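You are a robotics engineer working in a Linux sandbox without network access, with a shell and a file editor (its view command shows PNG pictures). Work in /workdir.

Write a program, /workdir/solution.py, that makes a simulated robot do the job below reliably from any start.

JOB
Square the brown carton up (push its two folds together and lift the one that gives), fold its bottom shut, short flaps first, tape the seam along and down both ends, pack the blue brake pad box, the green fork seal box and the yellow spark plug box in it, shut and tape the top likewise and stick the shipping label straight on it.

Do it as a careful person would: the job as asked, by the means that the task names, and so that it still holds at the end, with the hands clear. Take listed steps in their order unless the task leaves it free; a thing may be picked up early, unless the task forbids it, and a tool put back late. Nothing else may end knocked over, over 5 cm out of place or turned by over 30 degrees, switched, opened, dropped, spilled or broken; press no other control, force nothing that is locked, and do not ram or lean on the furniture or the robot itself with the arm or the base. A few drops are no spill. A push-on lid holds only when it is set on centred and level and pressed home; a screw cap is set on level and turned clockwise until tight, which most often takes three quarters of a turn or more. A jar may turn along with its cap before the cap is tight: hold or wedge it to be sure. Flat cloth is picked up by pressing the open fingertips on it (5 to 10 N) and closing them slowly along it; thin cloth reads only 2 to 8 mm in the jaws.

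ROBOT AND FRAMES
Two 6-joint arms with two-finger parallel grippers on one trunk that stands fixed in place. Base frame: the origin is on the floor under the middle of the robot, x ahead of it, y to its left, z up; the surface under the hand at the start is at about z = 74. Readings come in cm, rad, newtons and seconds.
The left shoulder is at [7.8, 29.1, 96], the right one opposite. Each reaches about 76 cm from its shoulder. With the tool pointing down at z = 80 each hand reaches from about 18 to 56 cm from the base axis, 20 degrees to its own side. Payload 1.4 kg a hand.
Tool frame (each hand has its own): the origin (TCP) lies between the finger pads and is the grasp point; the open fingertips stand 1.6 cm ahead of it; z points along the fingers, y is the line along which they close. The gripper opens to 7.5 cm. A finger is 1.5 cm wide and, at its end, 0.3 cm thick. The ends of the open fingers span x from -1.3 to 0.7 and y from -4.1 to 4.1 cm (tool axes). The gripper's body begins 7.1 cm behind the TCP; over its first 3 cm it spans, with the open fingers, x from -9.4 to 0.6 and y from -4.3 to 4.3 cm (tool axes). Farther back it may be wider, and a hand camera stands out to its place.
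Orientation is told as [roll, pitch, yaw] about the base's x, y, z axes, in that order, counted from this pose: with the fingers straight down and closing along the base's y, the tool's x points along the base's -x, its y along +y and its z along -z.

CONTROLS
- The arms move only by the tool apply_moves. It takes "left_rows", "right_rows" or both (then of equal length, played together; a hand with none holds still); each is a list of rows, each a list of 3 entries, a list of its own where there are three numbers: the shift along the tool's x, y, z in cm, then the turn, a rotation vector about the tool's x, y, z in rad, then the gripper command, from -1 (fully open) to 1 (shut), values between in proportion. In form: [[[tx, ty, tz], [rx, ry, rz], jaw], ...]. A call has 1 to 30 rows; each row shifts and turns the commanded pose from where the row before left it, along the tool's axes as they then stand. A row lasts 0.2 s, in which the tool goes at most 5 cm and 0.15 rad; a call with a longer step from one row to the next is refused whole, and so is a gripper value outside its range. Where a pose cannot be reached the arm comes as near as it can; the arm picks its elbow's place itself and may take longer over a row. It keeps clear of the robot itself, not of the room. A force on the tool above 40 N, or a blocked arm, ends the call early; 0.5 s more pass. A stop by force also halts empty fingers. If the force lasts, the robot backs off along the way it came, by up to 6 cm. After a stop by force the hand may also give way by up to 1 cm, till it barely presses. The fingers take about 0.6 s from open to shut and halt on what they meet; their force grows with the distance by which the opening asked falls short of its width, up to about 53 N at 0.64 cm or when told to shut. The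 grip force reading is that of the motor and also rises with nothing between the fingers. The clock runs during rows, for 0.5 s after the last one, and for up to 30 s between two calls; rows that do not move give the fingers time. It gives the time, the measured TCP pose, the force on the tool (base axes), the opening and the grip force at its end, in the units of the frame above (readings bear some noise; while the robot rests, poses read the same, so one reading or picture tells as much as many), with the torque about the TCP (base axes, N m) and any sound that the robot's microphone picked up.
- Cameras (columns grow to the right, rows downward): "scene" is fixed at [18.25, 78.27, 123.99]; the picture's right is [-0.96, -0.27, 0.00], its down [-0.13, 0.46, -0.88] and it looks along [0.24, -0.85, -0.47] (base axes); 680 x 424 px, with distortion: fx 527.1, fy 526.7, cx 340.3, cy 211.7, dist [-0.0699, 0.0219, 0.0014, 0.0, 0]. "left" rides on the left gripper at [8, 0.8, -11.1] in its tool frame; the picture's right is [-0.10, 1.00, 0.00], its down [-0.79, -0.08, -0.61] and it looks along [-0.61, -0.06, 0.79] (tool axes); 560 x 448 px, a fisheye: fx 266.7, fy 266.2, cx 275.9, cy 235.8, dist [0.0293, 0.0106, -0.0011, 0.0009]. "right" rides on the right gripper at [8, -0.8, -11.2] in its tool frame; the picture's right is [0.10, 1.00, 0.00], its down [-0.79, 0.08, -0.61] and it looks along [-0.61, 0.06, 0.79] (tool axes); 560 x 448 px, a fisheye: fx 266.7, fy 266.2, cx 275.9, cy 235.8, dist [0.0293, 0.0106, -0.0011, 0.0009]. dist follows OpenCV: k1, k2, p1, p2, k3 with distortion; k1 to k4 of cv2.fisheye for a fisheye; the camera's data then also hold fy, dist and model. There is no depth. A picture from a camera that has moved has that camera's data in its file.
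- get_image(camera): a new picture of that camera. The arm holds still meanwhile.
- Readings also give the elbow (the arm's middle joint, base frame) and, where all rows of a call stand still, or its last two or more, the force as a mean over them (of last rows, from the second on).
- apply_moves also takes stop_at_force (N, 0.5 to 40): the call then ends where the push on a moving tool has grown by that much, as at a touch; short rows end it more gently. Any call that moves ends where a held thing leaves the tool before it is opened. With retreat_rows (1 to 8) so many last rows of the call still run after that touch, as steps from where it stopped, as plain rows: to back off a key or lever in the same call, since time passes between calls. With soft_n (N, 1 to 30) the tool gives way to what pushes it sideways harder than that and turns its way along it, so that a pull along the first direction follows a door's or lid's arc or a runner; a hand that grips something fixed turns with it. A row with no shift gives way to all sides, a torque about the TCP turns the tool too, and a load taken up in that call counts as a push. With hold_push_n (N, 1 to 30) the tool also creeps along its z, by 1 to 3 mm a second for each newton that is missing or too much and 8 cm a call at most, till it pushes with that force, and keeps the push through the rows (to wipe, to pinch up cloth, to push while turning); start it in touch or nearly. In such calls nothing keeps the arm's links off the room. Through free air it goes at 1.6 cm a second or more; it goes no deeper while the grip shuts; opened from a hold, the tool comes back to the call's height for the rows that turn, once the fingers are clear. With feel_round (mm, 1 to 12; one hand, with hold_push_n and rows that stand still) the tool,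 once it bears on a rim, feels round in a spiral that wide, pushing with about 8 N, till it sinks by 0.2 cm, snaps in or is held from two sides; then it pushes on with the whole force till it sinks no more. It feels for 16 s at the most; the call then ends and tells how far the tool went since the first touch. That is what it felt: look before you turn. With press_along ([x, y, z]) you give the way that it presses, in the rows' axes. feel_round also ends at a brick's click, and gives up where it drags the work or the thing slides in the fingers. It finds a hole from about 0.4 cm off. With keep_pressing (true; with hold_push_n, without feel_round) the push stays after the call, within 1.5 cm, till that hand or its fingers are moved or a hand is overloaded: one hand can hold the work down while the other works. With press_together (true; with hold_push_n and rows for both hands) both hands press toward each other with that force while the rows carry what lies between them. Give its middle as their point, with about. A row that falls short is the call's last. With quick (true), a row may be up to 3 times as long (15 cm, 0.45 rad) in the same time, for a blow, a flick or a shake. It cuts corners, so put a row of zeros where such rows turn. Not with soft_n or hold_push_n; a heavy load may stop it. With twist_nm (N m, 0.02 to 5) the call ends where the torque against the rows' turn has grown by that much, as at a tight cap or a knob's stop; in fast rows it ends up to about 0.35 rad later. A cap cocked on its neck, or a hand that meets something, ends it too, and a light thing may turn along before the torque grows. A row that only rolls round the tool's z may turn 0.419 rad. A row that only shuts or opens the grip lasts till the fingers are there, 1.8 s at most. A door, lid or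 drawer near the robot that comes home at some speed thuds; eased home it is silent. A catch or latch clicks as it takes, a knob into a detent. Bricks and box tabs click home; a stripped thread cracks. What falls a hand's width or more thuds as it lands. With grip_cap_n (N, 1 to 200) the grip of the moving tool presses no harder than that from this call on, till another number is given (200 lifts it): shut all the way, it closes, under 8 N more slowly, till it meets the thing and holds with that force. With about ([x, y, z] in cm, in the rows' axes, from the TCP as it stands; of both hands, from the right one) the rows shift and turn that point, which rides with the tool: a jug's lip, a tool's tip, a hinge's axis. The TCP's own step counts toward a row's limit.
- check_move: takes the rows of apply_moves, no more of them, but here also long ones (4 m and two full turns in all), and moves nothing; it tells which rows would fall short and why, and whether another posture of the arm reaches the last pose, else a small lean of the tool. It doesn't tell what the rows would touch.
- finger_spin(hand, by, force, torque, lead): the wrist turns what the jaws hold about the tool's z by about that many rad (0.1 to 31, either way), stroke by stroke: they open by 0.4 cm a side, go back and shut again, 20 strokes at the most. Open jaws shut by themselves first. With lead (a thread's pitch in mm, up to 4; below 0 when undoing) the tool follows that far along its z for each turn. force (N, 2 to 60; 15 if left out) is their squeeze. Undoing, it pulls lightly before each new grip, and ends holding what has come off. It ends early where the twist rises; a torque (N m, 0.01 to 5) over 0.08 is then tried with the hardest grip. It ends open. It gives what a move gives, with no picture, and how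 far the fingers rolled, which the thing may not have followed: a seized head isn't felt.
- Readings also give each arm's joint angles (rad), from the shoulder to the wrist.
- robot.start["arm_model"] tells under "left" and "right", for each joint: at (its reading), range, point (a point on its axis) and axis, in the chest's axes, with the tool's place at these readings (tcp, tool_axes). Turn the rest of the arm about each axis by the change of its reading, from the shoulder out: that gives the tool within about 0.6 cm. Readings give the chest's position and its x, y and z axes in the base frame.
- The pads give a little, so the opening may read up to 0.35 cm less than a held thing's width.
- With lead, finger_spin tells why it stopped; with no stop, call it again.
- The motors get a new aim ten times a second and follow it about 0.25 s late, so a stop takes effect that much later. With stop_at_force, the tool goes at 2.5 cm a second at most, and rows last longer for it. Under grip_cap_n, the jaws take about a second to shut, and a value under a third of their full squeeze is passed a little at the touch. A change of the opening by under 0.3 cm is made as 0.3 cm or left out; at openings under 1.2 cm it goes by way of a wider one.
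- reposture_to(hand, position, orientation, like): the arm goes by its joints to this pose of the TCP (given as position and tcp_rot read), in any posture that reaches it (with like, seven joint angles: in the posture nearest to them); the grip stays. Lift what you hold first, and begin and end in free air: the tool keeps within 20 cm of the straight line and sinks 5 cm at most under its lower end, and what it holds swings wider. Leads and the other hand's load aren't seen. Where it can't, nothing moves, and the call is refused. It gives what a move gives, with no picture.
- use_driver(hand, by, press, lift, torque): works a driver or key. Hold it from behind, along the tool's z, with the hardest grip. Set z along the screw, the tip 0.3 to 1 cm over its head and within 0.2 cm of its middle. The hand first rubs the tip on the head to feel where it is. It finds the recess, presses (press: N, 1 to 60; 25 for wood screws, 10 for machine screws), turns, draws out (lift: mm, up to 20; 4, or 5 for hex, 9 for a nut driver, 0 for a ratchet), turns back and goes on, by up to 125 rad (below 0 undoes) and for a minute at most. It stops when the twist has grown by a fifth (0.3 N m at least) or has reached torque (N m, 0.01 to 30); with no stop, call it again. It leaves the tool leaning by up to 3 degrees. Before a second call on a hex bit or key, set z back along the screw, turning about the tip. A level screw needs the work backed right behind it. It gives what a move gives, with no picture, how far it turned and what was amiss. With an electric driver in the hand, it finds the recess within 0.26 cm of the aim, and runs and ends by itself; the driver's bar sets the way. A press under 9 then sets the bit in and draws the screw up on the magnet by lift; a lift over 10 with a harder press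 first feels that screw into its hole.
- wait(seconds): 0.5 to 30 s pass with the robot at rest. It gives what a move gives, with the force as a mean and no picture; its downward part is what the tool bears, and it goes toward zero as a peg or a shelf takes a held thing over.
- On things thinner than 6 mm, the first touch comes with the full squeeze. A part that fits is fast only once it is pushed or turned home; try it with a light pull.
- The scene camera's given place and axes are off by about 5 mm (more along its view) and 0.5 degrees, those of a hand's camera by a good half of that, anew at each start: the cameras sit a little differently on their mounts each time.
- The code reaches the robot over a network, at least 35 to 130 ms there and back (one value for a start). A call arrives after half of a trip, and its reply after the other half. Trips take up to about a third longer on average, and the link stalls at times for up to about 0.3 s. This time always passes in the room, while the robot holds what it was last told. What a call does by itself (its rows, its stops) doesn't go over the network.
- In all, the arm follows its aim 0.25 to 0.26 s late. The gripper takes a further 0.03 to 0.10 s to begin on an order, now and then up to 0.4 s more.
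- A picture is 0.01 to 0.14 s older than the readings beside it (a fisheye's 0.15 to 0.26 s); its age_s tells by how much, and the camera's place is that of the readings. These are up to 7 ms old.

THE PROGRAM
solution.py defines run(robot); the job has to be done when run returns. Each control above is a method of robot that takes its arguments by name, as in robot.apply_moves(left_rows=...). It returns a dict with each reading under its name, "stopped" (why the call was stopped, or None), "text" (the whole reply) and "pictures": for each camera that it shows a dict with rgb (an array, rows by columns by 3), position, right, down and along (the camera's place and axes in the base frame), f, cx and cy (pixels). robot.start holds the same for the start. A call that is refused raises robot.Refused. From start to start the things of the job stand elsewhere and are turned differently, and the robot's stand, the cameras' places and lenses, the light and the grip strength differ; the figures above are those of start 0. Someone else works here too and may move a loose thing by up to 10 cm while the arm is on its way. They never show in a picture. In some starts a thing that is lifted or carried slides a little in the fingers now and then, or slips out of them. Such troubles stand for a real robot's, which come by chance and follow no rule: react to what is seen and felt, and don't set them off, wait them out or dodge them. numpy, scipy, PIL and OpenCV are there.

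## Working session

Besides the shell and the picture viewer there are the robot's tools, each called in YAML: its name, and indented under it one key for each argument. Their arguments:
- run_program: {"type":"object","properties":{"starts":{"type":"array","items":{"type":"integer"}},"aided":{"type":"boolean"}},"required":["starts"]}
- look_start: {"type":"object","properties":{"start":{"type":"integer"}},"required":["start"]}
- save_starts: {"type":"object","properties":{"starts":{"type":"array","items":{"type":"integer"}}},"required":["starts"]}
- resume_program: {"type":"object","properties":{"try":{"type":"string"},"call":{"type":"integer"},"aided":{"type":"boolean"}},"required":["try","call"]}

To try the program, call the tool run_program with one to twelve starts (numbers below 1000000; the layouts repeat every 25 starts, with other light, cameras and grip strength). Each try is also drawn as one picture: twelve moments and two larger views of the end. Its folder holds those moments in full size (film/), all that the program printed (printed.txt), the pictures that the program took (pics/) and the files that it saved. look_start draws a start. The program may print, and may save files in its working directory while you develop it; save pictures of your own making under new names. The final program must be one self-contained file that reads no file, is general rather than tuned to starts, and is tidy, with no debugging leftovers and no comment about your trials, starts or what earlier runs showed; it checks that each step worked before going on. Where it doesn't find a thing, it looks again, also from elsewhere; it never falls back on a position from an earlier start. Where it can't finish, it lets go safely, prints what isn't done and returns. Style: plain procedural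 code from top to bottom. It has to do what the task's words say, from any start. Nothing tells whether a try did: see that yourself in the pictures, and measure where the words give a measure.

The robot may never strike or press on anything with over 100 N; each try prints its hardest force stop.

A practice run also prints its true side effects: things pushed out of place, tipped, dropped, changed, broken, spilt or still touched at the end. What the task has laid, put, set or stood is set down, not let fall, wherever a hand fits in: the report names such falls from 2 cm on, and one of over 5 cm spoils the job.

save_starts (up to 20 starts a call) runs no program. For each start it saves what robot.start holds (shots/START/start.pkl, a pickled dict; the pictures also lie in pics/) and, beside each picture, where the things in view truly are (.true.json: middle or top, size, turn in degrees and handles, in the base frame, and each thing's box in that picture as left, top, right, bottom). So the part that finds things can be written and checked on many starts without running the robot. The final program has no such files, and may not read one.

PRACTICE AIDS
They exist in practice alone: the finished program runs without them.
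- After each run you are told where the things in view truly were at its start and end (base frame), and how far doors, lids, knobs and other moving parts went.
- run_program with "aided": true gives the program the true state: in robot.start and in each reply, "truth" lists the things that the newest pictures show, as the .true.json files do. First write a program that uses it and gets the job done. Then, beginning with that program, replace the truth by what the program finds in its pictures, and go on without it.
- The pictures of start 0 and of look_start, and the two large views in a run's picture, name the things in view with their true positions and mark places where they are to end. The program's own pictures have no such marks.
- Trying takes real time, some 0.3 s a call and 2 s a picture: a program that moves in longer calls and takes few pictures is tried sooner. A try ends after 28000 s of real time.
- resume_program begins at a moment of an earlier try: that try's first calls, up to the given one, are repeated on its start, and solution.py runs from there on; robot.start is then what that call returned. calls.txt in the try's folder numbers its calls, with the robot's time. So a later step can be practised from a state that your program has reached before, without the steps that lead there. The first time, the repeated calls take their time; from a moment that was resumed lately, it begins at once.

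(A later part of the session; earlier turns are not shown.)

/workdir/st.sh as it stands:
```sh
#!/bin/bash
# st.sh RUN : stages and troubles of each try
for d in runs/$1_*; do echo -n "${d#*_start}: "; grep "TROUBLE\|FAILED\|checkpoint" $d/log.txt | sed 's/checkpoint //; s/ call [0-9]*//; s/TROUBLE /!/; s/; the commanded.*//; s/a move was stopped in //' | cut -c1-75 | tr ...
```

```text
truly, at the start (base frame, cm): brown carton middle [43.0, -12.0, 74.2], turned -90.0 degrees; blue brake pad box middle [34.2, 21.2, 75.8], turned 4.0 degrees; brown carton inside top [38.5, -12.0, 81.8], turned -90.0 degrees; green fork seal box middle [35.0, 6.3, 75.7], turned 3.0 degrees; yellow spark plug box middle [35.2, 13.7, 75.7], turned 6.0 degrees; shipping label middle [54.3, 16.4, 81.5], turned -62.0 degrees; brown carton left bottom flap middle [34.5, -8.5, 74.8], turned to 0.0 degrees (shut 90.0, open 0.0); brown carton front bottom flap middle [34.1, -12.0, 74.2], turned to 0.0 degrees (shut 90.0, open 0.0); brown carton left wall middle [43.0, -8.5, 74.8], turned to 2.0 degrees (shut 90.0, open 0.0); brown carton back bottom flap middle [34.1, -27.0, 75.1], turned to 0.0 degrees (shut 90.0, open 0.0); brown carton right bottom flap middle [34.5, -30.5, 74.4], turned to -0.0 degrees (shut 90.0, open 0.0); orange spares tray middle [34.8, 13.7, 74.7], turned -86.0 degrees; brown carton back wall middle [43.0, -27.0, 75.1], turned to 178.0 degrees (shut 90.0, open 0.0); brown carton left top flap middle [51.5, -8.5, 74.8], turned to 0.0 degrees (shut 90.0, open 0.0); brown carton front top flap middle [51.9, -12.0, 74.2], turned to 0.0 degrees (shut 90.0, open 0.0); brown carton right wall middle [43.0, -30.5, 74.4], turned to 2.0 degrees (shut 90.0, open 0.0)
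truly, at the end (base frame, cm): brown carton middle [51.4, -18.4, 79.2], turned -58.0 degrees; shipping label middle [42.6, -24.0, 84.5], turned -147.0 degrees; brown carton back top flap middle [41.9, -25.0, 84.3], turned to 90.3 degrees (shut 90.0, open 0.0); brown carton back wall middle [38.7, -27.1, 79.2], turned to 92.6 degrees (shut 90.0, open 0.0); brown carton right top flap middle [48.8, -29.1, 83.9], turned to 90.0 degrees (shut 90.0, open 0.0); red tape gun middle [45.6, -50.7, 76.9], turned 3.0 degrees; brown carton right wall middle [50.9, -32.3, 79.2], turned to 87.4 degrees (shut 90.0, open 0.0); orange spares tray middle [34.8, 13.7, 74.7], turned -86.0 degrees; brown carton left top flap middle [41.3, -16.4, 83.9], turned to 90.3 degrees (shut 90.0, open 0.0); brown carton back bottom flap middle [41.9, -25.0, 74.2], turned to 90.0 degrees (shut 90.0, open 0.0); brown carton front top flap middle [48.2, -20.4, 84.3], turned to 90.2 degrees (shut 90.0, open 0.0); brown carton left wall middle [39.1, -13.2, 79.2], turned to 87.4 degrees (shut 90.0, open 0.0); label feeder middle [56.6, 17.7, 77.7], turned -62.0 degrees
truly, parts that move: brown carton left bottom flap turns from 90 (shut) to 0 (open) degrees: 0 at the start, -0.1 to 157.4 on the way, 89.7 at the end; brown carton front bottom flap turns from 90 (shut) to 0 (open) degrees: 0 at the start, -1.4 to 90.4 on the way, 90 at the end; brown carton left wall turns from 90 (shut) to 0 (open) degrees: 2 at the start, 2 to 135 on the way, 87.4 at the end; brown carton back bottom flap turns from 90 (shut) to 0 (open) degrees: 0 at the start, -1.1 to 90.4 on the way, 90 at the end; brown carton right bottom flap turns from 90 (shut) to 0 (open) degrees: -0 at the start, -0 to 154 on the way, 89.7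 at the end; brown carton back wall turns from 90 (shut) to 0 (open) degrees: 178 at the start, 45 to 178 on the way, 92.6 at the end; brown carton left top flap turns from 90 (shut) to 0 (open) degrees: 0 at the start, 0 to 149.4 on the way, 90.3 at the end; brown carton front top flap turns from 90 (shut) to 0 (open) degrees: 0 at the start, 0 to 90.3 on the way, 90.2 at the end

start 629: the program ran to its end; ended at 2268 s after 1174 calls; force stops 0; side effects: none; picture: runs/142_start629/film.png
truly, at the start (base frame, cm): brown carton middle [53.0, -22.0, 74.2], turned -90.0 degrees; blue brake pad box middle [54.3, 11.0, 75.8], turned -93.0 degrees; brown carton inside top [48.5, -22.0, 81.8], turned -90.0 degrees; green fork seal box middle [39.4, 12.0, 75.7], turned -94.0 degrees; yellow spark plug box middle [46.8, 11.0, 75.7], turned -91.0 degrees; shipping label middle [64.4, -3.4, 81.5], turned -88.0 degrees; brown carton left bottom flap middle [44.5, -18.5, 74.8], turned to 0.0 degrees (shut 90.0, open 0.0); brown carton front bottom flap middle [44.1, -22.0, 74.2], turned to 0.0 degrees (shut 90.0, open 0.0); brown carton left wall middle [53.0, -18.5, 74.8], turned to 2.0 degrees (shut 90.0, open 0.0); brown carton back bottom flap middle [44.1, -37.0, 75.1], turned to 0.0 degrees (shut 90.0, open 0.0); brown carton right bottom flap middle [44.5, -40.5, 74.4], turned to -0.0 degrees (shut 90.0, open 0.0); brown carton back wall middle [53.0, -37.0, 75.1], turned to 178.0 degrees (shut 90.0, open 0.0); orange spares tray middle [46.8, 11.4, 74.7], turned 177.0 degrees; brown carton left top flap middle [61.5, -18.5, 74.8], turned to 0.0 degrees (shut 90.0, open 0.0); brown carton front top flap middle [61.9, -22.0, 74.2],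 turned to 0.0 degrees (shut 90.0, open 0.0); brown carton right wall middle [53.0, -40.5, 74.4], turned to 2.0 degrees (shut 90.0, open 0.0)
truly, at the end (base frame, cm): brown carton middle [52.2, -17.5, 79.2], turned -51.0 degrees; shipping label middle [44.2, -24.2, 84.5], turned -140.0 degrees; brown carton back top flap middle [43.5, -25.3, 84.3], turned to 90.3 degrees (shut 90.0, open 0.0); brown carton back wall middle [40.6, -27.7, 79.2], turned to 92.2 degrees (shut 90.0, open 0.0); brown carton right top flap middle [50.9, -28.4, 83.9], turned to 90.0 degrees (shut 90.0, open 0.0); brown carton left top flap middle [41.8, -16.8, 83.9], turned to 90.2 degrees (shut 90.0, open 0.0); brown carton back bottom flap middle [43.5, -25.3, 74.2], turned to 90.0 degrees (shut 90.0, open 0.0); brown carton right wall middle [53.4, -31.3, 79.2], turned to 87.8 degrees (shut 90.0, open 0.0); brown carton front top flap middle [49.2, -20.0, 84.3], turned to 90.2 degrees (shut 90.0, open 0.0); brown carton left wall middle [39.3, -13.9, 79.2], turned to 87.8 degrees (shut 90.0, open 0.0); orange spares tray middle [46.8, 11.5, 74.7], turned 178.0 degrees; red tape gun middle [57.0, -63.0, 76.9], turned -8.0 degrees
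truly, parts that move: brown carton left bottom flap turns from 90 (shut) to 0 (open) degrees: 0 at the start, 0 to 157 on the way, 89.7 at the end; brown carton front bottom flap turns from 90 (shut) to 0 (open) degrees: 0 at the start, -2 to 90.5 on the way, 90 at the end; brown carton left wall turns from 90 (shut) to 0 (open) degrees: 2 at the start, 2 to 133.1 on the way, 87.8 at the end; brown carton back bottom flap turns from 90 (shut) to 0 (open) degrees: 0 at the start, -1.8 to 90.4 on the way, 90 at the end; brown carton right bottom flap turns from 90 (shut) to 0 (open) degrees: -0 at the start, -0 to 152.4 on the way, 89.7 at the end; brown carton back wall turns from 90 (shut) to 0 (open) degrees: 178 at the start, 46.9 to 178 on the way, 92.2 at the end; brown carton left top flap turns from 90 (shut) to 0 (open) degrees: 0 at the start, 0 to 149.3 on the way, 90.2 at the end; brown carton front top flap turns from 90 (shut) to 0 (open) degrees: 0 at the start, 0 to 90.3 on the way, 90.2 at the end

start 631: the program ran to its end; ended at 2143 s after 1128 calls; force stops 0; side effects: none; picture: runs/142_start631/film.png
truly, at the start (base frame, cm): brown carton middle [53.0, -27.0, 74.2], turned -90.0 degrees; blue brake pad box middle [49.1, 8.9, 75.8], turned -16.0 degrees; brown carton inside top [48.5, -27.0, 81.8], turned -90.0 degrees; green fork seal box middle [44.8, -5.4, 75.7], turned -17.0 degrees; yellow spark plug box middle [47.4, 1.6, 75.7], turned -14.0 degrees; shipping label middle [63.3, -4.3, 81.5], turned -91.0 degrees; brown carton left bottom flap middle [44.5, -23.5, 74.8], turned to 0.0 degrees (shut 90.0, open 0.0); brown carton front bottom flap middle [44.1, -27.0, 74.2], turned to 0.0 degrees (shut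 90.0, open 0.0); brown carton back bottom flap middle [44.1, -42.0, 75.1], turned to 0.0 degrees (shut 90.0, open 0.0); brown carton left wall middle [53.0, -23.5, 74.8], turned to 2.0 degrees (shut 90.0, open 0.0); brown carton right bottom flap middle [44.5, -45.5, 74.4], turned to -0.0 degrees (shut 90.0, open 0.0); brown carton back wall middle [53.0, -42.0, 75.1], turned to 178.0 degrees (shut 90.0, open 0.0); brown carton right wall middle [53.0, -45.5, 74.4], turned to 2.0 degrees (shut 90.0, open 0.0); brown carton left top flap middle [61.5, -23.5, 74.8], turned to 0.0 degrees (shut 90.0, open 0.0); brown carton front top flap middle [61.9, -27.0, 74.2], turned to 0.0 degrees (shut 90.0, open 0.0); orange spares tray middle [47.0, 1.7, 74.7], turned -106.0 degrees
truly, at the end (base frame, cm): brown carton middle [53.4, -23.3, 79.2], turned -58.0 degrees; shipping label middle [44.6, -29.2, 84.5], turned -148.0 degrees; brown carton back top flap middle [43.9, -30.0, 84.3], turned to 90.3 degrees (shut 90.0, open 0.0); brown carton back wall middle [40.7, -32.0, 79.2], turned to 92.6 degrees (shut 90.0, open 0.0); brown carton right top flap middle [50.8, -34.0, 83.9], turned to 90.1 degrees (shut 90.0, open 0.0); brown carton left top flap middle [43.3, -21.3, 83.9], turned to 90.9 degrees (shut 90.0, open 0.0); brown carton front top flap middle [50.1, -25.3, 84.3], turned to 90.2 degrees (shut 90.0, open 0.0); brown carton right wall middle [52.9, -37.2, 79.2], turned to 87.4 degrees (shut 90.0, open 0.0); brown carton back bottom flap middle [43.9, -30.0, 74.2], turned to 90.0 degrees (shut 90.0, open 0.0); brown carton left wall middle [41.1, -18.2, 79.2], turned to 87.4 degrees (shut 90.0, open 0.0); brown carton front bottom flap middle [50.1, -25.3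, 74.2], turned to 90.0 degrees (shut 90.0, open 0.0); red tape gun middle [53.0, -63.3, 76.9], turned 0.0 degrees
truly, parts that move: brown carton left bottom flap turns from 90 (shut) to 0 (open) degrees: 0 at the start, 0 to 157.5 on the way, 89.7 at the end; brown carton front bottom flap turns from 90 (shut) to 0 (open) degrees: 0 at the start, -0.2 to 90.5 on the way, 90 at the end; brown carton back bottom flap turns from 90 (shut) to 0 (open) degrees: 0 at the start, 0 to 90.4 on the way, 90 at the end; brown carton left wall turns from 90 (shut) to 0 (open) degrees: 2 at the start, 2 to 134.3 on the way, 87.4 at the end; brown carton right bottom flap turns from 90 (shut) to 0 (open) degrees: -0 at the start, -0.1 to 155.3 on the way, 89.7 at the end; brown carton back wall turns from 90 (shut) to 0 (open) degrees: 178 at the start, 45.7 to 178 on the way, 92.6 at the end; brown carton right wall turns from 90 (shut) to 0 (open) degrees: 2 at the start, 2 to 134.3 on the way, 87.4 at the end; brown carton left top flap turns from 90 (shut) to 0 (open) degrees: 0 at the start, 0 to 150.3 on the way, 90.9 at the end

start 632: the program ran to its end; ended at 2343 s after 1208 calls; force stops 0; side effects: none; picture: runs/142_start632/film.png
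truly, at the start (base frame, cm): brown carton middle [53.0, -17.0, 74.2], turned -90.0 degrees; blue brake pad box middle [45.7, 26.5, 75.8], turned 6.0 degrees; brown carton inside top [48.5, -17.0, 81.8], turned -90.0 degrees; green fork seal box middle [46.9, 11.7, 75.7], turned 5.0 degrees; yellow spark plug box middle [46.8, 19.1, 75.7], turned 7.0 degrees; shipping label middle [63.1, 6.1, 81.5], turned -107.0 degrees; brown carton left bottom flap middle [44.5, -13.5, 74.8], turned to 0.0 degrees (shut 90.0, open 0.0); brown carton front bottom flap middle [44.1, -17.0, 74.2], turned to 0.0 degrees (shut 90.0, open 0.0); brown carton back bottom flap middle [44.1, -32.0, 75.1], turned to 0.0 degrees (shut 90.0, open 0.0); brown carton left wall middle [53.0, -13.5, 74.8], turned to 2.0 degrees (shut 90.0, open 0.0); brown carton right bottom flap middle [44.5, -35.5, 74.4], turned to -0.0 degrees (shut 90.0, open 0.0); brown carton back wall middle [53.0, -32.0, 75.1], turned to 178.0 degrees (shut 90.0, open 0.0); brown carton right wall middle [53.0, -35.5, 74.4], turned to 2.0 degrees (shut 90.0, open 0.0); orange spares tray middle [46.4, 19.1, 74.7], turned -84.0 degrees; brown carton left top flap middle [61.5, -13.5, 74.8], turned to 0.0 degrees (shut 90.0, open 0.0); brown carton front top flap middle [61.9, -17.0, 74.2], turned to 0.0 degrees (shut 90.0, open 0.0)
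truly, at the end (base frame, cm): brown carton middle [54.0, -17.7, 79.2], turned -57.0 degrees; shipping label middle [45.4, -23.5, 84.5], turned -147.0 degrees; brown carton back top flap middle [44.6, -24.5, 84.3], turned to 90.3 degrees (shut 90.0, open 0.0); brown carton back wall middle [41.4, -26.5, 79.2], turned to 92.3 degrees (shut 90.0, open 0.0); brown carton right top flap middle [51.6, -28.4, 83.9], turned to 90.0 degrees (shut 90.0, open 0.0); brown carton right wall middle [53.7, -31.6, 79.2], turned to 87.7 degrees (shut 90.0, open 0.0); brown carton left top flap middle [43.9, -15.9, 83.9], turned to 90.1 degrees (shut 90.0, open 0.0); brown carton back bottom flap middle [44.6, -24.5, 74.2], turned to 90.0 degrees (shut 90.0, open 0.0); orange spares tray middle [46.4, 19.1, 74.7], turned -84.0 degrees; brown carton front top flap middle [50.8, -19.8, 84.3], turned to 90.2 degrees (shut 90.0, open 0.0); red tape gun middle [55.2, -53.4, 76.9], turned 6.0 degrees; brown carton left wall middle [41.7, -12.7, 79.2], turned to 87.7 degrees (shut 90.0, open 0.0)
truly, parts that move: brown carton left bottom flap turns from 90 (shut) to 0 (open) degrees: 0 at the start, 0 to 156.5 on the way, 89.7 at the end; brown carton front bottom flap turns from 90 (shut) to 0 (open) degrees: 0 at the start, -2 to 90.5 on the way, 90 at the end; brown carton back bottom flap turns from 90 (shut) to 0 (open) degrees: 0 at the start, -1.9 to 90.4 on the way, 90 at the end; brown carton left wall turns from 90 (shut) to 0 (open) degrees: 2 at the start, 2 to 133.2 on the way, 87.7 at the end; brown carton right bottom flap turns from 90 (shut) to 0 (open) degrees: -0 at the start, -0 to 154.6 on the way, 89.7 at the end; brown carton back wall turns from 90 (shut) to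 0 (open) degrees: 178 at the start, 46.8 to 178 on the way, 92.3 at the end; brown carton right wall turns from 90 (shut) to 0 (open) degrees: 2 at the start, 2 to 133.2 on the way, 87.7 at the end; brown carton left top flap turns from 90 (shut) to 0 (open) degrees: 0 at the start, 0 to 149.1 on the way, 90.1 at the end

start 633: the program ran to its end; ended at 1997 s after 1042 calls; force stops 0; side effects: none; picture: runs/142_start633/film.png
truly, at the start (base frame, cm): brown carton middle [47.2, -21.6, 74.2], turned -90.0 degrees; blue brake pad box middle [42.3, 1.6, 75.8], turned -169.0 degrees; brown carton inside top [42.7, -21.6, 81.8], turned -90.0 degrees; green fork seal box middle [39.8, 16.3, 75.7], turned -170.0 degrees; yellow spark plug box middle [40.5, 8.8, 75.7], turned -168.0 degrees; shipping label middle [57.1, 6.7, 81.5], turned -79.0 degrees; brown carton left bottom flap middle [38.7, -18.1, 74.8], turned to 0.0 degrees (shut 90.0, open 0.0); brown carton front bottom flap middle [38.3, -21.6, 74.2], turned to 0.0 degrees (shut 90.0, open 0.0); brown carton back bottom flap middle [38.3, -36.6, 75.1], turned to 0.0 degrees (shut 90.0, open 0.0); brown carton left wall middle [47.2, -18.1, 74.8], turned to 2.0 degrees (shut 90.0, open 0.0); brown carton right bottom flap middle [38.7, -40.1, 74.4], turned to -0.0 degrees (shut 90.0, open 0.0); brown carton back wall middle [47.2, -36.6, 75.1], turned to 178.0 degrees (shut 90.0, open 0.0); brown carton right wall middle [47.2, -40.1, 74.4], turned to 2.0 degrees (shut 90.0, open 0.0); brown carton left top flap middle [55.7, -18.1, 74.8], turned to 0.0 degrees (shut 90.0, open 0.0); brown carton front top flap middle [56.0, -21.6, 74.2], turned to 0.0 degrees (shut 90.0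, open 0.0); brown carton back top flap middle [56.1, -36.6, 75.1], turned to 0.0 degrees (shut 90.0, open 0.0)
truly, at the end (base frame, cm): brown carton middle [52.2, -17.8, 79.2], turned -58.0 degrees; shipping label middle [43.6, -23.5, 84.5], turned -147.0 degrees; brown carton back top flap middle [42.7, -24.4, 84.3], turned to 90.3 degrees (shut 90.0, open 0.0); brown carton back wall middle [39.5, -26.5, 79.2], turned to 92.4 degrees (shut 90.0, open 0.0); brown carton right top flap middle [49.7, -28.4, 83.9], turned to 90.0 degrees (shut 90.0, open 0.0); brown carton right wall middle [51.8, -31.6, 79.2], turned to 87.6 degrees (shut 90.0, open 0.0); red tape gun middle [48.6, -54.7, 76.9], turned -7.0 degrees; brown carton left top flap middle [42.0, -15.8, 83.9], turned to 90.2 degrees (shut 90.0, open 0.0); brown carton back bottom flap middle [42.7, -24.4, 74.2], turned to 90.0 degrees (shut 90.0, open 0.0); brown carton front top flap middle [49.0, -19.8, 84.3], turned to 90.2 degrees (shut 90.0, open 0.0); brown carton left wall middle [39.9, -12.7, 79.2], turned to 87.6 degrees (shut 90.0, open 0.0); orange spares tray middle [40.9, 8.9, 74.7], turned 101.0 degrees
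truly, parts that move: brown carton left bottom flap turns from 90 (shut) to 0 (open) degrees: 0 at the start, 0 to 157 on the way, 89.7 at the end; brown carton front bottom flap turns from 90 (shut) to 0 (open) degrees: 0 at the start, -1.5 to 90.5 on the way, 90 at the end; brown carton back bottom flap turns from 90 (shut) to 0 (open) degrees: 0 at the start, -1.8 to 90.4 on the way, 90 at the end; brown carton left wall turns from 90 (shut) to 0 (open) degrees: 2 at the start, 2 to 134.7 on the way, 87.6 at the end; brown carton right bottom flap turns from 90 (shut) to 0 (open) degrees: -0 at the start, -0.3 to 155.7 on the way, 89.7 at the end; brown carton back wall turns from 90 (shut) to 0 (open) degrees: 178 at the start, 45.3 to 178 on the way, 92.4 at the end; brown carton right wall turns from 90 (shut) to 0 (open) degrees: 2 at the start, 2 to 134.7 on the way, 87.6 at the end; brown carton left top flap turns from 90 (shut) to 0 (open) degrees: 0 at the start, 0 to 149.2 on the way, 90.2 at the end

start 635: the program ran to its end; ended at 2250 s after 1223 calls; force stops 0; side effects: none; picture: runs/142_start635/film.png
truly, at the start (base frame, cm): brown carton middle [47.6, -22.4, 74.2], turned -90.0 degrees; blue brake pad box middle [40.3, 12.7, 75.8], turned 3.0 degrees; brown carton inside top [43.1, -22.4, 81.8], turned -90.0 degrees; green fork seal box middle [40.8, -2.2, 75.7], turned 2.0 degrees; yellow spark plug box middle [41.1, 5.3, 75.7], turned 4.0 degrees; shipping label middle [58.3, 1.6, 81.5], turned -75.0 degrees; brown carton left bottom flap middle [39.0, -18.9, 74.8], turned to 0.0 degrees (shut 90.0, open 0.0); brown carton front bottom flap middle [38.7, -22.4, 74.2], turned to 0.0 degrees (shut 90.0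, open 0.0); brown carton left wall middle [47.5, -18.9, 74.8], turned to 2.0 degrees (shut 90.0, open 0.0); brown carton back bottom flap middle [38.7, -37.4, 75.1], turned to 0.0 degrees (shut 90.0, open 0.0); brown carton right bottom flap middle [39.1, -40.9, 74.4], turned to -0.0 degrees (shut 90.0, open 0.0); brown carton back wall middle [47.6, -37.4, 75.1], turned to 178.0 degrees (shut 90.0, open 0.0); brown carton left top flap middle [56.0, -18.9, 74.8], turned to 0.0 degrees (shut 90.0, open 0.0); brown carton right wall middle [47.6, -40.9, 74.4], turned to 2.0 degrees (shut 90.0, open 0.0); brown carton front top flap middle [56.4, -22.4, 74.2], turned to 0.0 degrees (shut 90.0, open 0.0); brown carton back top flap middle [56.5, -37.4, 75.1], turned to 0.0 degrees (shut 90.0, open 0.0)
truly, at the end (base frame, cm): brown carton middle [52.7, -16.9, 79.2], turned -56.0 degrees; shipping label middle [44.0, -23.2, 84.5], turned -145.0 degrees; brown carton back top flap middle [43.6, -23.9, 84.3], turned to 90.3 degrees (shut 90.0, open 0.0); brown carton back wall middle [40.4, -26.1, 79.2], turned to 92.6 degrees (shut 90.0, open 0.0); brown carton right top flap middle [50.6, -27.7, 83.9], turned to 90.0 degrees (shut 90.0, open 0.0); brown carton right wall middle [52.9, -30.8, 79.2], turned to 87.4 degrees (shut 90.0, open 0.0); brown carton left top flap middle [42.6, -15.3, 83.9], turned to 90.3 degrees (shut 90.0, open 0.0); brown carton back bottom flap middle [43.6, -23.9, 74.2], turned to 90.0 degrees (shut 90.0, open 0.0); brown carton front top flap middle [49.6, -19.1, 84.3], turned to 90.2 degrees (shut 90.0, open 0.0); red tape gun middle [53.3, -54.5, 76.9], turned -3.0 degrees; brown carton left wall middle [40.3, -12.3, 79.2], turned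 to 87.4 degrees (shut 90.0, open 0.0); orange spares tray middle [40.7, 5.2, 74.7], turned -87.0 degrees
truly, parts that move: brown carton left bottom flap turns from 90 (shut) to 0 (open) degrees: 0 at the start, -0.4 to 155.8 on the way, 89.7 at the end; brown carton front bottom flap turns from 90 (shut) to 0 (open) degrees: 0 at the start, -0.7 to 90.4 on the way, 90 at the end; brown carton left wall turns from 90 (shut) to 0 (open) degrees: 2 at the start, 2 to 133.6 on the way, 87.4 at the end; brown carton back bottom flap turns from 90 (shut) to 0 (open) degrees: 0 at the start, -0.7 to 90.5 on the way, 90 at the end; brown carton right bottom flap turns from 90 (shut) to 0 (open) degrees: -0 at the start, -0.4 to 157.9 on the way, 89.7 at the end; brown carton back wall turns from 90 (shut) to 0 (open) degrees: 178 at the start, 46.4 to 178 on the way, 92.6 at the end; brown carton left top flap turns from 90 (shut) to 0 (open) degrees: 0 at the start, 0 to 149.4 on the way, 90.3 at the end; brown carton right wall turns from 90 (shut) to 0 (open) degrees: 2 at the start, 2 to 133.6 on the way, 87.4 at the end

start 636: the program ran to its end; ended at 2028 s after 1061 calls; force stops 0; side effects: none; picture: runs/142_start636/film.png
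truly, at the start (base frame, cm): blue brake pad box middle [34.9, 12.7, 75.8], turned 5.0 degrees; brown carton inside top [38.5, -22.0, 81.8], turned -90.0 degrees; green fork seal box middle [35.9, -2.1, 75.7], turned 4.0 degrees; yellow spark plug box middle [35.9, 5.3, 75.7], turned 6.0 degrees; shipping label middle [52.9, 3.3, 81.5], turned -112.0 degrees; brown carton left bottom flap middle [34.5, -18.5, 74.8], turned to 0.0 degrees (shut 90.0, open 0.0); orange spares tray middle [35.5, 5.3, 74.7], turned -85.0 degrees; brown carton front bottom flap middle [34.1, -22.0, 74.2], turned to 0.0 degrees (shut 90.0, open 0.0); brown carton left wall middle [43.0, -18.5, 74.8], turned to 2.0 degrees (shut 90.0, open 0.0); brown carton back bottom flap middle [34.1, -37.0, 75.1], turned to 0.0 degrees (shut 90.0, open 0.0); brown carton left top flap middle [51.5, -18.5, 74.8], turned to 0.0 degrees (shut 90.0, open 0.0); brown carton back wall middle [43.0, -37.0, 75.1], turned to 178.0 degrees (shut 90.0, open 0.0); brown carton right bottom flap middle [34.5, -40.5, 74.4], turned to -0.0 degrees (shut 90.0, open 0.0); brown carton front top flap middle [51.9, -22.0, 74.2], turned to 0.0 degrees (shut 90.0, open 0.0); label feeder middle [55.3, 2.3, 77.7], turned -112.0 degrees; brown carton right wall middle [43.0, -40.5, 74.4], turned to 2.0 degrees (shut 90.0, open 0.0)
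truly, at the end (base frame, cm): brown carton middle [51.6, -17.3, 79.2], turned -58.0 degrees; shipping label middle [42.9, -22.9, 84.5], turned -147.0 degrees; brown carton back top flap middle [42.0, -23.8, 84.3], turned to 90.3 degrees (shut 90.0, open 0.0); brown carton back wall middle [38.8, -25.9, 79.2], turned to 91.7 degrees (shut 90.0, open 0.0); red tape gun middle [42.2, -57.4, 76.9], turned 14.0 degrees; brown carton right top flap middle [49.1, -27.9, 83.9], turned to 90.0 degrees (shut 90.0, open 0.0); brown carton right wall middle [51.2, -31.0, 79.2], turned to 88.3 degrees (shut 90.0, open 0.0); brown carton left top flap middle [41.3, -15.3, 83.9], turned to 90.9 degrees (shut 90.0, open 0.0); brown carton back bottom flap middle [42.0, -23.8, 74.2], turned to 90.0 degrees (shut 90.0, open 0.0); brown carton front top flap middle [48.3, -19.3, 84.3], turned to 90.2 degrees (shut 90.0, open 0.0); brown carton left wall middle [39.2, -12.1, 79.2], turned to 88.3 degrees (shut 90.0, open 0.0); orange spares tray middle [35.5, 5.3, 74.7], turned -85.0 degrees
truly, parts that move: brown carton left bottom flap turns from 90 (shut) to 0 (open) degrees: 0 at the start, -0.1 to 159.2 on the way, 89.7 at the end; brown carton front bottom flap turns from 90 (shut) to 0 (open) degrees: 0 at the start, -2.4 to 90.5 on the way, 90 at the end; brown carton left wall turns from 90 (shut) to 0 (open) degrees: 2 at the start, 2 to 135 on the way, 88.3 at the end; brown carton back bottom flap turns from 90 (shut) to 0 (open) degrees: 0 at the start, -1.8 to 90.5 on the way, 90 at the end; brown carton left top flap turns from 90 (shut) to 0 (open) degrees: 0 at the start, 0 to 150.3 on the way, 90.9 at the end; brown carton back wall turns from 90 (shut) to 0 (open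) degrees: 178 at the start, 45 to 178 on the way, 91.7 at the end; brown carton right bottom flap turns from 90 (shut) to 0 (open) degrees: -0 at the start, -0 to 154.7 on the way, 89.7 at the end; brown carton front top flap turns from 90 (shut) to 0 (open) degrees: 0 at the start, 0 to 90.4 on the way, 90.2 at the end

start 637: the program ran to its end; ended at 2102 s after 1093 calls; force stops 0; side effects: none; picture: runs/142_start637/film.png
truly, at the start (base frame, cm): brown carton middle [48.0, -7.0, 74.2], turned -90.0 degrees; blue brake pad box middle [42.0, 28.5, 75.8], turned 0.0 degrees; brown carton inside top [43.5, -7.0, 81.8], turned -90.0 degrees; green fork seal box middle [41.7, 13.6, 75.7], turned -1.0 degrees; yellow spark plug box middle [42.4, 21.0, 75.7], turned 1.0 degrees; shipping label middle [55.1, 20.9, 81.5], turned -91.0 degrees; brown carton left bottom flap middle [39.5, -3.5, 74.8], turned to 0.0 degrees (shut 90.0, open 0.0); brown carton front bottom flap middle [39.1, -7.0, 74.2], turned to 0.0 degrees (shut 90.0, open 0.0); orange spares tray middle [42.0, 21.0, 74.7], turned -90.0 degrees; brown carton back bottom flap middle [39.1, -22.0, 75.1], turned to 0.0 degrees (shut 90.0, open 0.0); brown carton left wall middle [48.0, -3.5, 74.8], turned to 2.0 degrees (shut 90.0, open 0.0); brown carton right bottom flap middle [39.5, -25.5, 74.4], turned to -0.0 degrees (shut 90.0, open 0.0); brown carton back wall middle [48.0, -22.0, 75.1], turned to 178.0 degrees (shut 90.0, open 0.0); label feeder middle [57.7, 20.8, 77.7], turned -91.0 degrees; brown carton right wall middle [48.0, -25.5, 74.4], turned to 2.0 degrees (shut 90.0, open 0.0); brown carton left top flap middle [56.5, -3.5, 74.8], turned to 0.0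 degrees (shut 90.0, open 0.0)
truly, at the end (base frame, cm): brown carton middle [52.2, -16.7, 79.2], turned -57.0 degrees; shipping label middle [43.5, -22.2, 84.5], turned -147.0 degrees; brown carton back top flap middle [42.9, -23.4, 84.3], turned to 90.3 degrees (shut 90.0, open 0.0); brown carton back wall middle [39.7, -25.5, 79.2], turned to 92.6 degrees (shut 90.0, open 0.0); brown carton right top flap middle [49.8, -27.4, 83.9], turned to 90.0 degrees (shut 90.0, open 0.0); red tape gun middle [48.3, -44.4, 76.9], turned -22.0 degrees; orange spares tray middle [42.0, 21.0, 74.7], turned -90.0 degrees; brown carton right wall middle [52.0, -30.5, 79.2], turned to 87.4 degrees (shut 90.0, open 0.0); brown carton left top flap middle [42.1, -14.8, 83.9], turned to 90.2 degrees (shut 90.0, open 0.0); brown carton back bottom flap middle [42.9, -23.4, 74.2], turned to 90.0 degrees (shut 90.0, open 0.0); brown carton front top flap middle [49.0, -18.7, 84.3], turned to 90.2 degrees (shut 90.0, open 0.0); brown carton left wall middle [39.9, -11.7, 79.2], turned to 87.4 degrees (shut 90.0, open 0.0); label feeder middle [57.7, 20.8, 77.7], turned -91.0 degrees
truly, parts that move: brown carton left bottom flap turns from 90 (shut) to 0 (open) degrees: 0 at the start, -0.4 to 156.3 on the way, 89.7 at the end; brown carton front bottom flap turns from 90 (shut) to 0 (open) degrees: 0 at the start, -2.6 to 90.4 on the way, 90 at the end; brown carton back bottom flap turns from 90 (shut) to 0 (open) degrees: 0 at the start, -1.7 to 90.4 on the way, 90 at the end; brown carton left wall turns from 90 (shut) to 0 (open) degrees: 2 at the start, 2 to 133.2 on the way, 87.4 at the end; brown carton right bottom flap turns from 90 (shut) to 0 (open) degrees: -0 at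 the start, -0.3 to 156.7 on the way, 89.7 at the end; brown carton back wall turns from 90 (shut) to 0 (open) degrees: 178 at the start, 46.8 to 178 on the way, 92.6 at the end; brown carton right wall turns from 90 (shut) to 0 (open) degrees: 2 at the start, 2 to 133.2 on the way, 87.4 at the end; brown carton left top flap turns from 90 (shut) to 0 (open) degrees: 0 at the start, 0 to 149.2 on the way, 90.2 at the end

start 639: the program ran to its end; ended at 2144 s after 1132 calls; force stops 0; side effects: none; picture: runs/142_start639/film.png
truly, at the start (base frame, cm): brown carton middle [52.3, -20.9, 74.2], turned -93.0 degrees; blue brake pad box middle [51.0, 21.0, 75.8], turned -7.0 degrees; brown carton inside top [47.9, -20.7, 81.8], turned -93.0 degrees; green fork seal box middle [48.8, 6.3, 75.7], turned -8.0 degrees; yellow spark plug box middle [50.4, 13.5, 75.7], turned -6.0 degrees; shipping label middle [65.0, 8.0, 81.5], turned -86.0 degrees; brown carton left bottom flap middle [44.0, -16.9, 74.8], turned to 0.0 degrees (shut 90.0, open 0.0); brown carton front bottom flap middle [43.4, -20.4, 74.2], turned to 0.0 degrees (shut 90.0, open 0.0); brown carton left wall middle [52.5, -17.4, 74.8], turned to 2.0 degrees (shut 90.0, open 0.0); brown carton back bottom flap middle [42.6, -35.4, 75.1], turned to 0.0 degrees (shut 90.0, open 0.0); brown carton back wall middle [51.5, -35.9, 75.1], turned to 178.0 degrees (shut 90.0, open 0.0); brown carton left top flap middle [61.0, -17.8, 74.8], turned to 0.0 degrees (shut 90.0, open 0.0); brown carton front top flap middle [61.2, -21.4, 74.2], turned to 0.0 degrees (shut 90.0, open 0.0); orange spares tray middle [50.0, 13.6, 74.7], turned -97.0 degrees; brown carton back top flap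 middle [60.4, -36.3, 75.1], turned to 0.0 degrees (shut 90.0, open 0.0)
truly, at the end (base frame, cm): brown carton middle [53.6, -18.0, 79.2], turned -58.0 degrees; shipping label middle [44.9, -23.6, 84.5], turned -149.0 degrees; brown carton back top flap middle [44.2, -24.6, 84.3], turned to 90.3 degrees (shut 90.0, open 0.0); brown carton back wall middle [40.9, -26.6, 79.2], turned to 92.6 degrees (shut 90.0, open 0.0); brown carton right top flap middle [51.0, -28.6, 83.9], turned to 90.0 degrees (shut 90.0, open 0.0); brown carton right wall middle [53.2, -31.8, 79.2], turned to 87.4 degrees (shut 90.0, open 0.0); brown carton left top flap middle [43.5, -15.9, 83.9], turned to 90.2 degrees (shut 90.0, open 0.0); brown carton front top flap middle [50.4, -20.0, 84.3], turned to 90.2 degrees (shut 90.0, open 0.0); red tape gun middle [53.3, -57.7, 76.9], turned -15.0 degrees; brown carton left wall middle [41.4, -12.8, 79.2], turned to 87.4 degrees (shut 90.0, open 0.0); orange spares tray middle [50.0, 13.6, 74.7], turned -97.0 degrees
truly, parts that move: brown carton left bottom flap turns from 90 (shut) to 0 (open) degrees: 0 at the start, -0.5 to 154.8 on the way, 89.7 at the end; brown carton front bottom flap turns from 90 (shut) to 0 (open) degrees: 0 at the start, -1.7 to 90.4 on the way, 90 at the end; brown carton left wall turns from 90 (shut) to 0 (open) degrees: 2 at the start, 2 to 132.8 on the way, 87.4 at the end; brown carton back bottom flap turns from 90 (shut) to 0 (open) degrees: 0 at the start, -1.7 to 90.4 on the way, 89.9 at the end; brown carton back wall turns from 90 (shut) to 0 (open) degrees: 178 at the start, 47.2 to 178 on the way, 92.6 at the end; brown carton left top flap turns from 90 (shut) to 0 (open) degrees: 0 at the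 start, 0 to 149.1 on the way, 90.2 at the end; brown carton front top flap turns from 90 (shut) to 0 (open) degrees: 0 at the start, 0 to 90.3 on the way, 90.2 at the end; brown carton back top flap turns from 90 (shut) to 0 (open) degrees: 0 at the start, -1.2 to 90.3 on the way, 90.3 at the end
```

```bash
cd /workdir; ./st.sh 142 | cut -c1-330 | sed 's/ready;square;stand;folded;taped;upright;/…/'
```

```text
625: …blue;green;yellow;topfolded;toptaped;label;home;
627: …blue;green;!the yellow box has moved;yellow;topfolded;toptaped;label;home;
629: ready;square;stand;!the carton has moved;folded;taped;upright;blue;green;yellow;topfolded;!a move was out of reach;toptaped;label;home;
630: ready;square;stand;folded;!row 30 (right hand): the held thing left the tool;!the tape gun has moved;taped;upright;!row 5 (right hand): the held thing left the tool;!row 5 (right hand): the held thing left the tool;!row 11 (right hand): the held thing left the tool;!row 5 (right hand): the held thing left the tool;FAILED bl
631: …blue;green;yellow;topfolded;toptaped;label;home;
632: …blue;green;!the yellow box has moved;!row 5 (right hand): the held thing left the tool;yellow;topfolded;!the tape parted too soon;toptaped;label;home;
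633: …blue;green;yellow;topfolded;toptaped;label;home;
635: …blue;green;yellow;topfolded;!the tape gun has slipped in the fingers;!row 27 (right hand): the held thing left the tool;toptaped;label;home;
636: …blue;green;yellow;topfolded;toptaped;label;home;
637: …blue;green;yellow;topfolded;toptaped;label;home;
639: …blue;green;yellow;topfolded;toptaped;label;home;
649: …blue;green;yellow;topfolded;toptaped;label;home;
```

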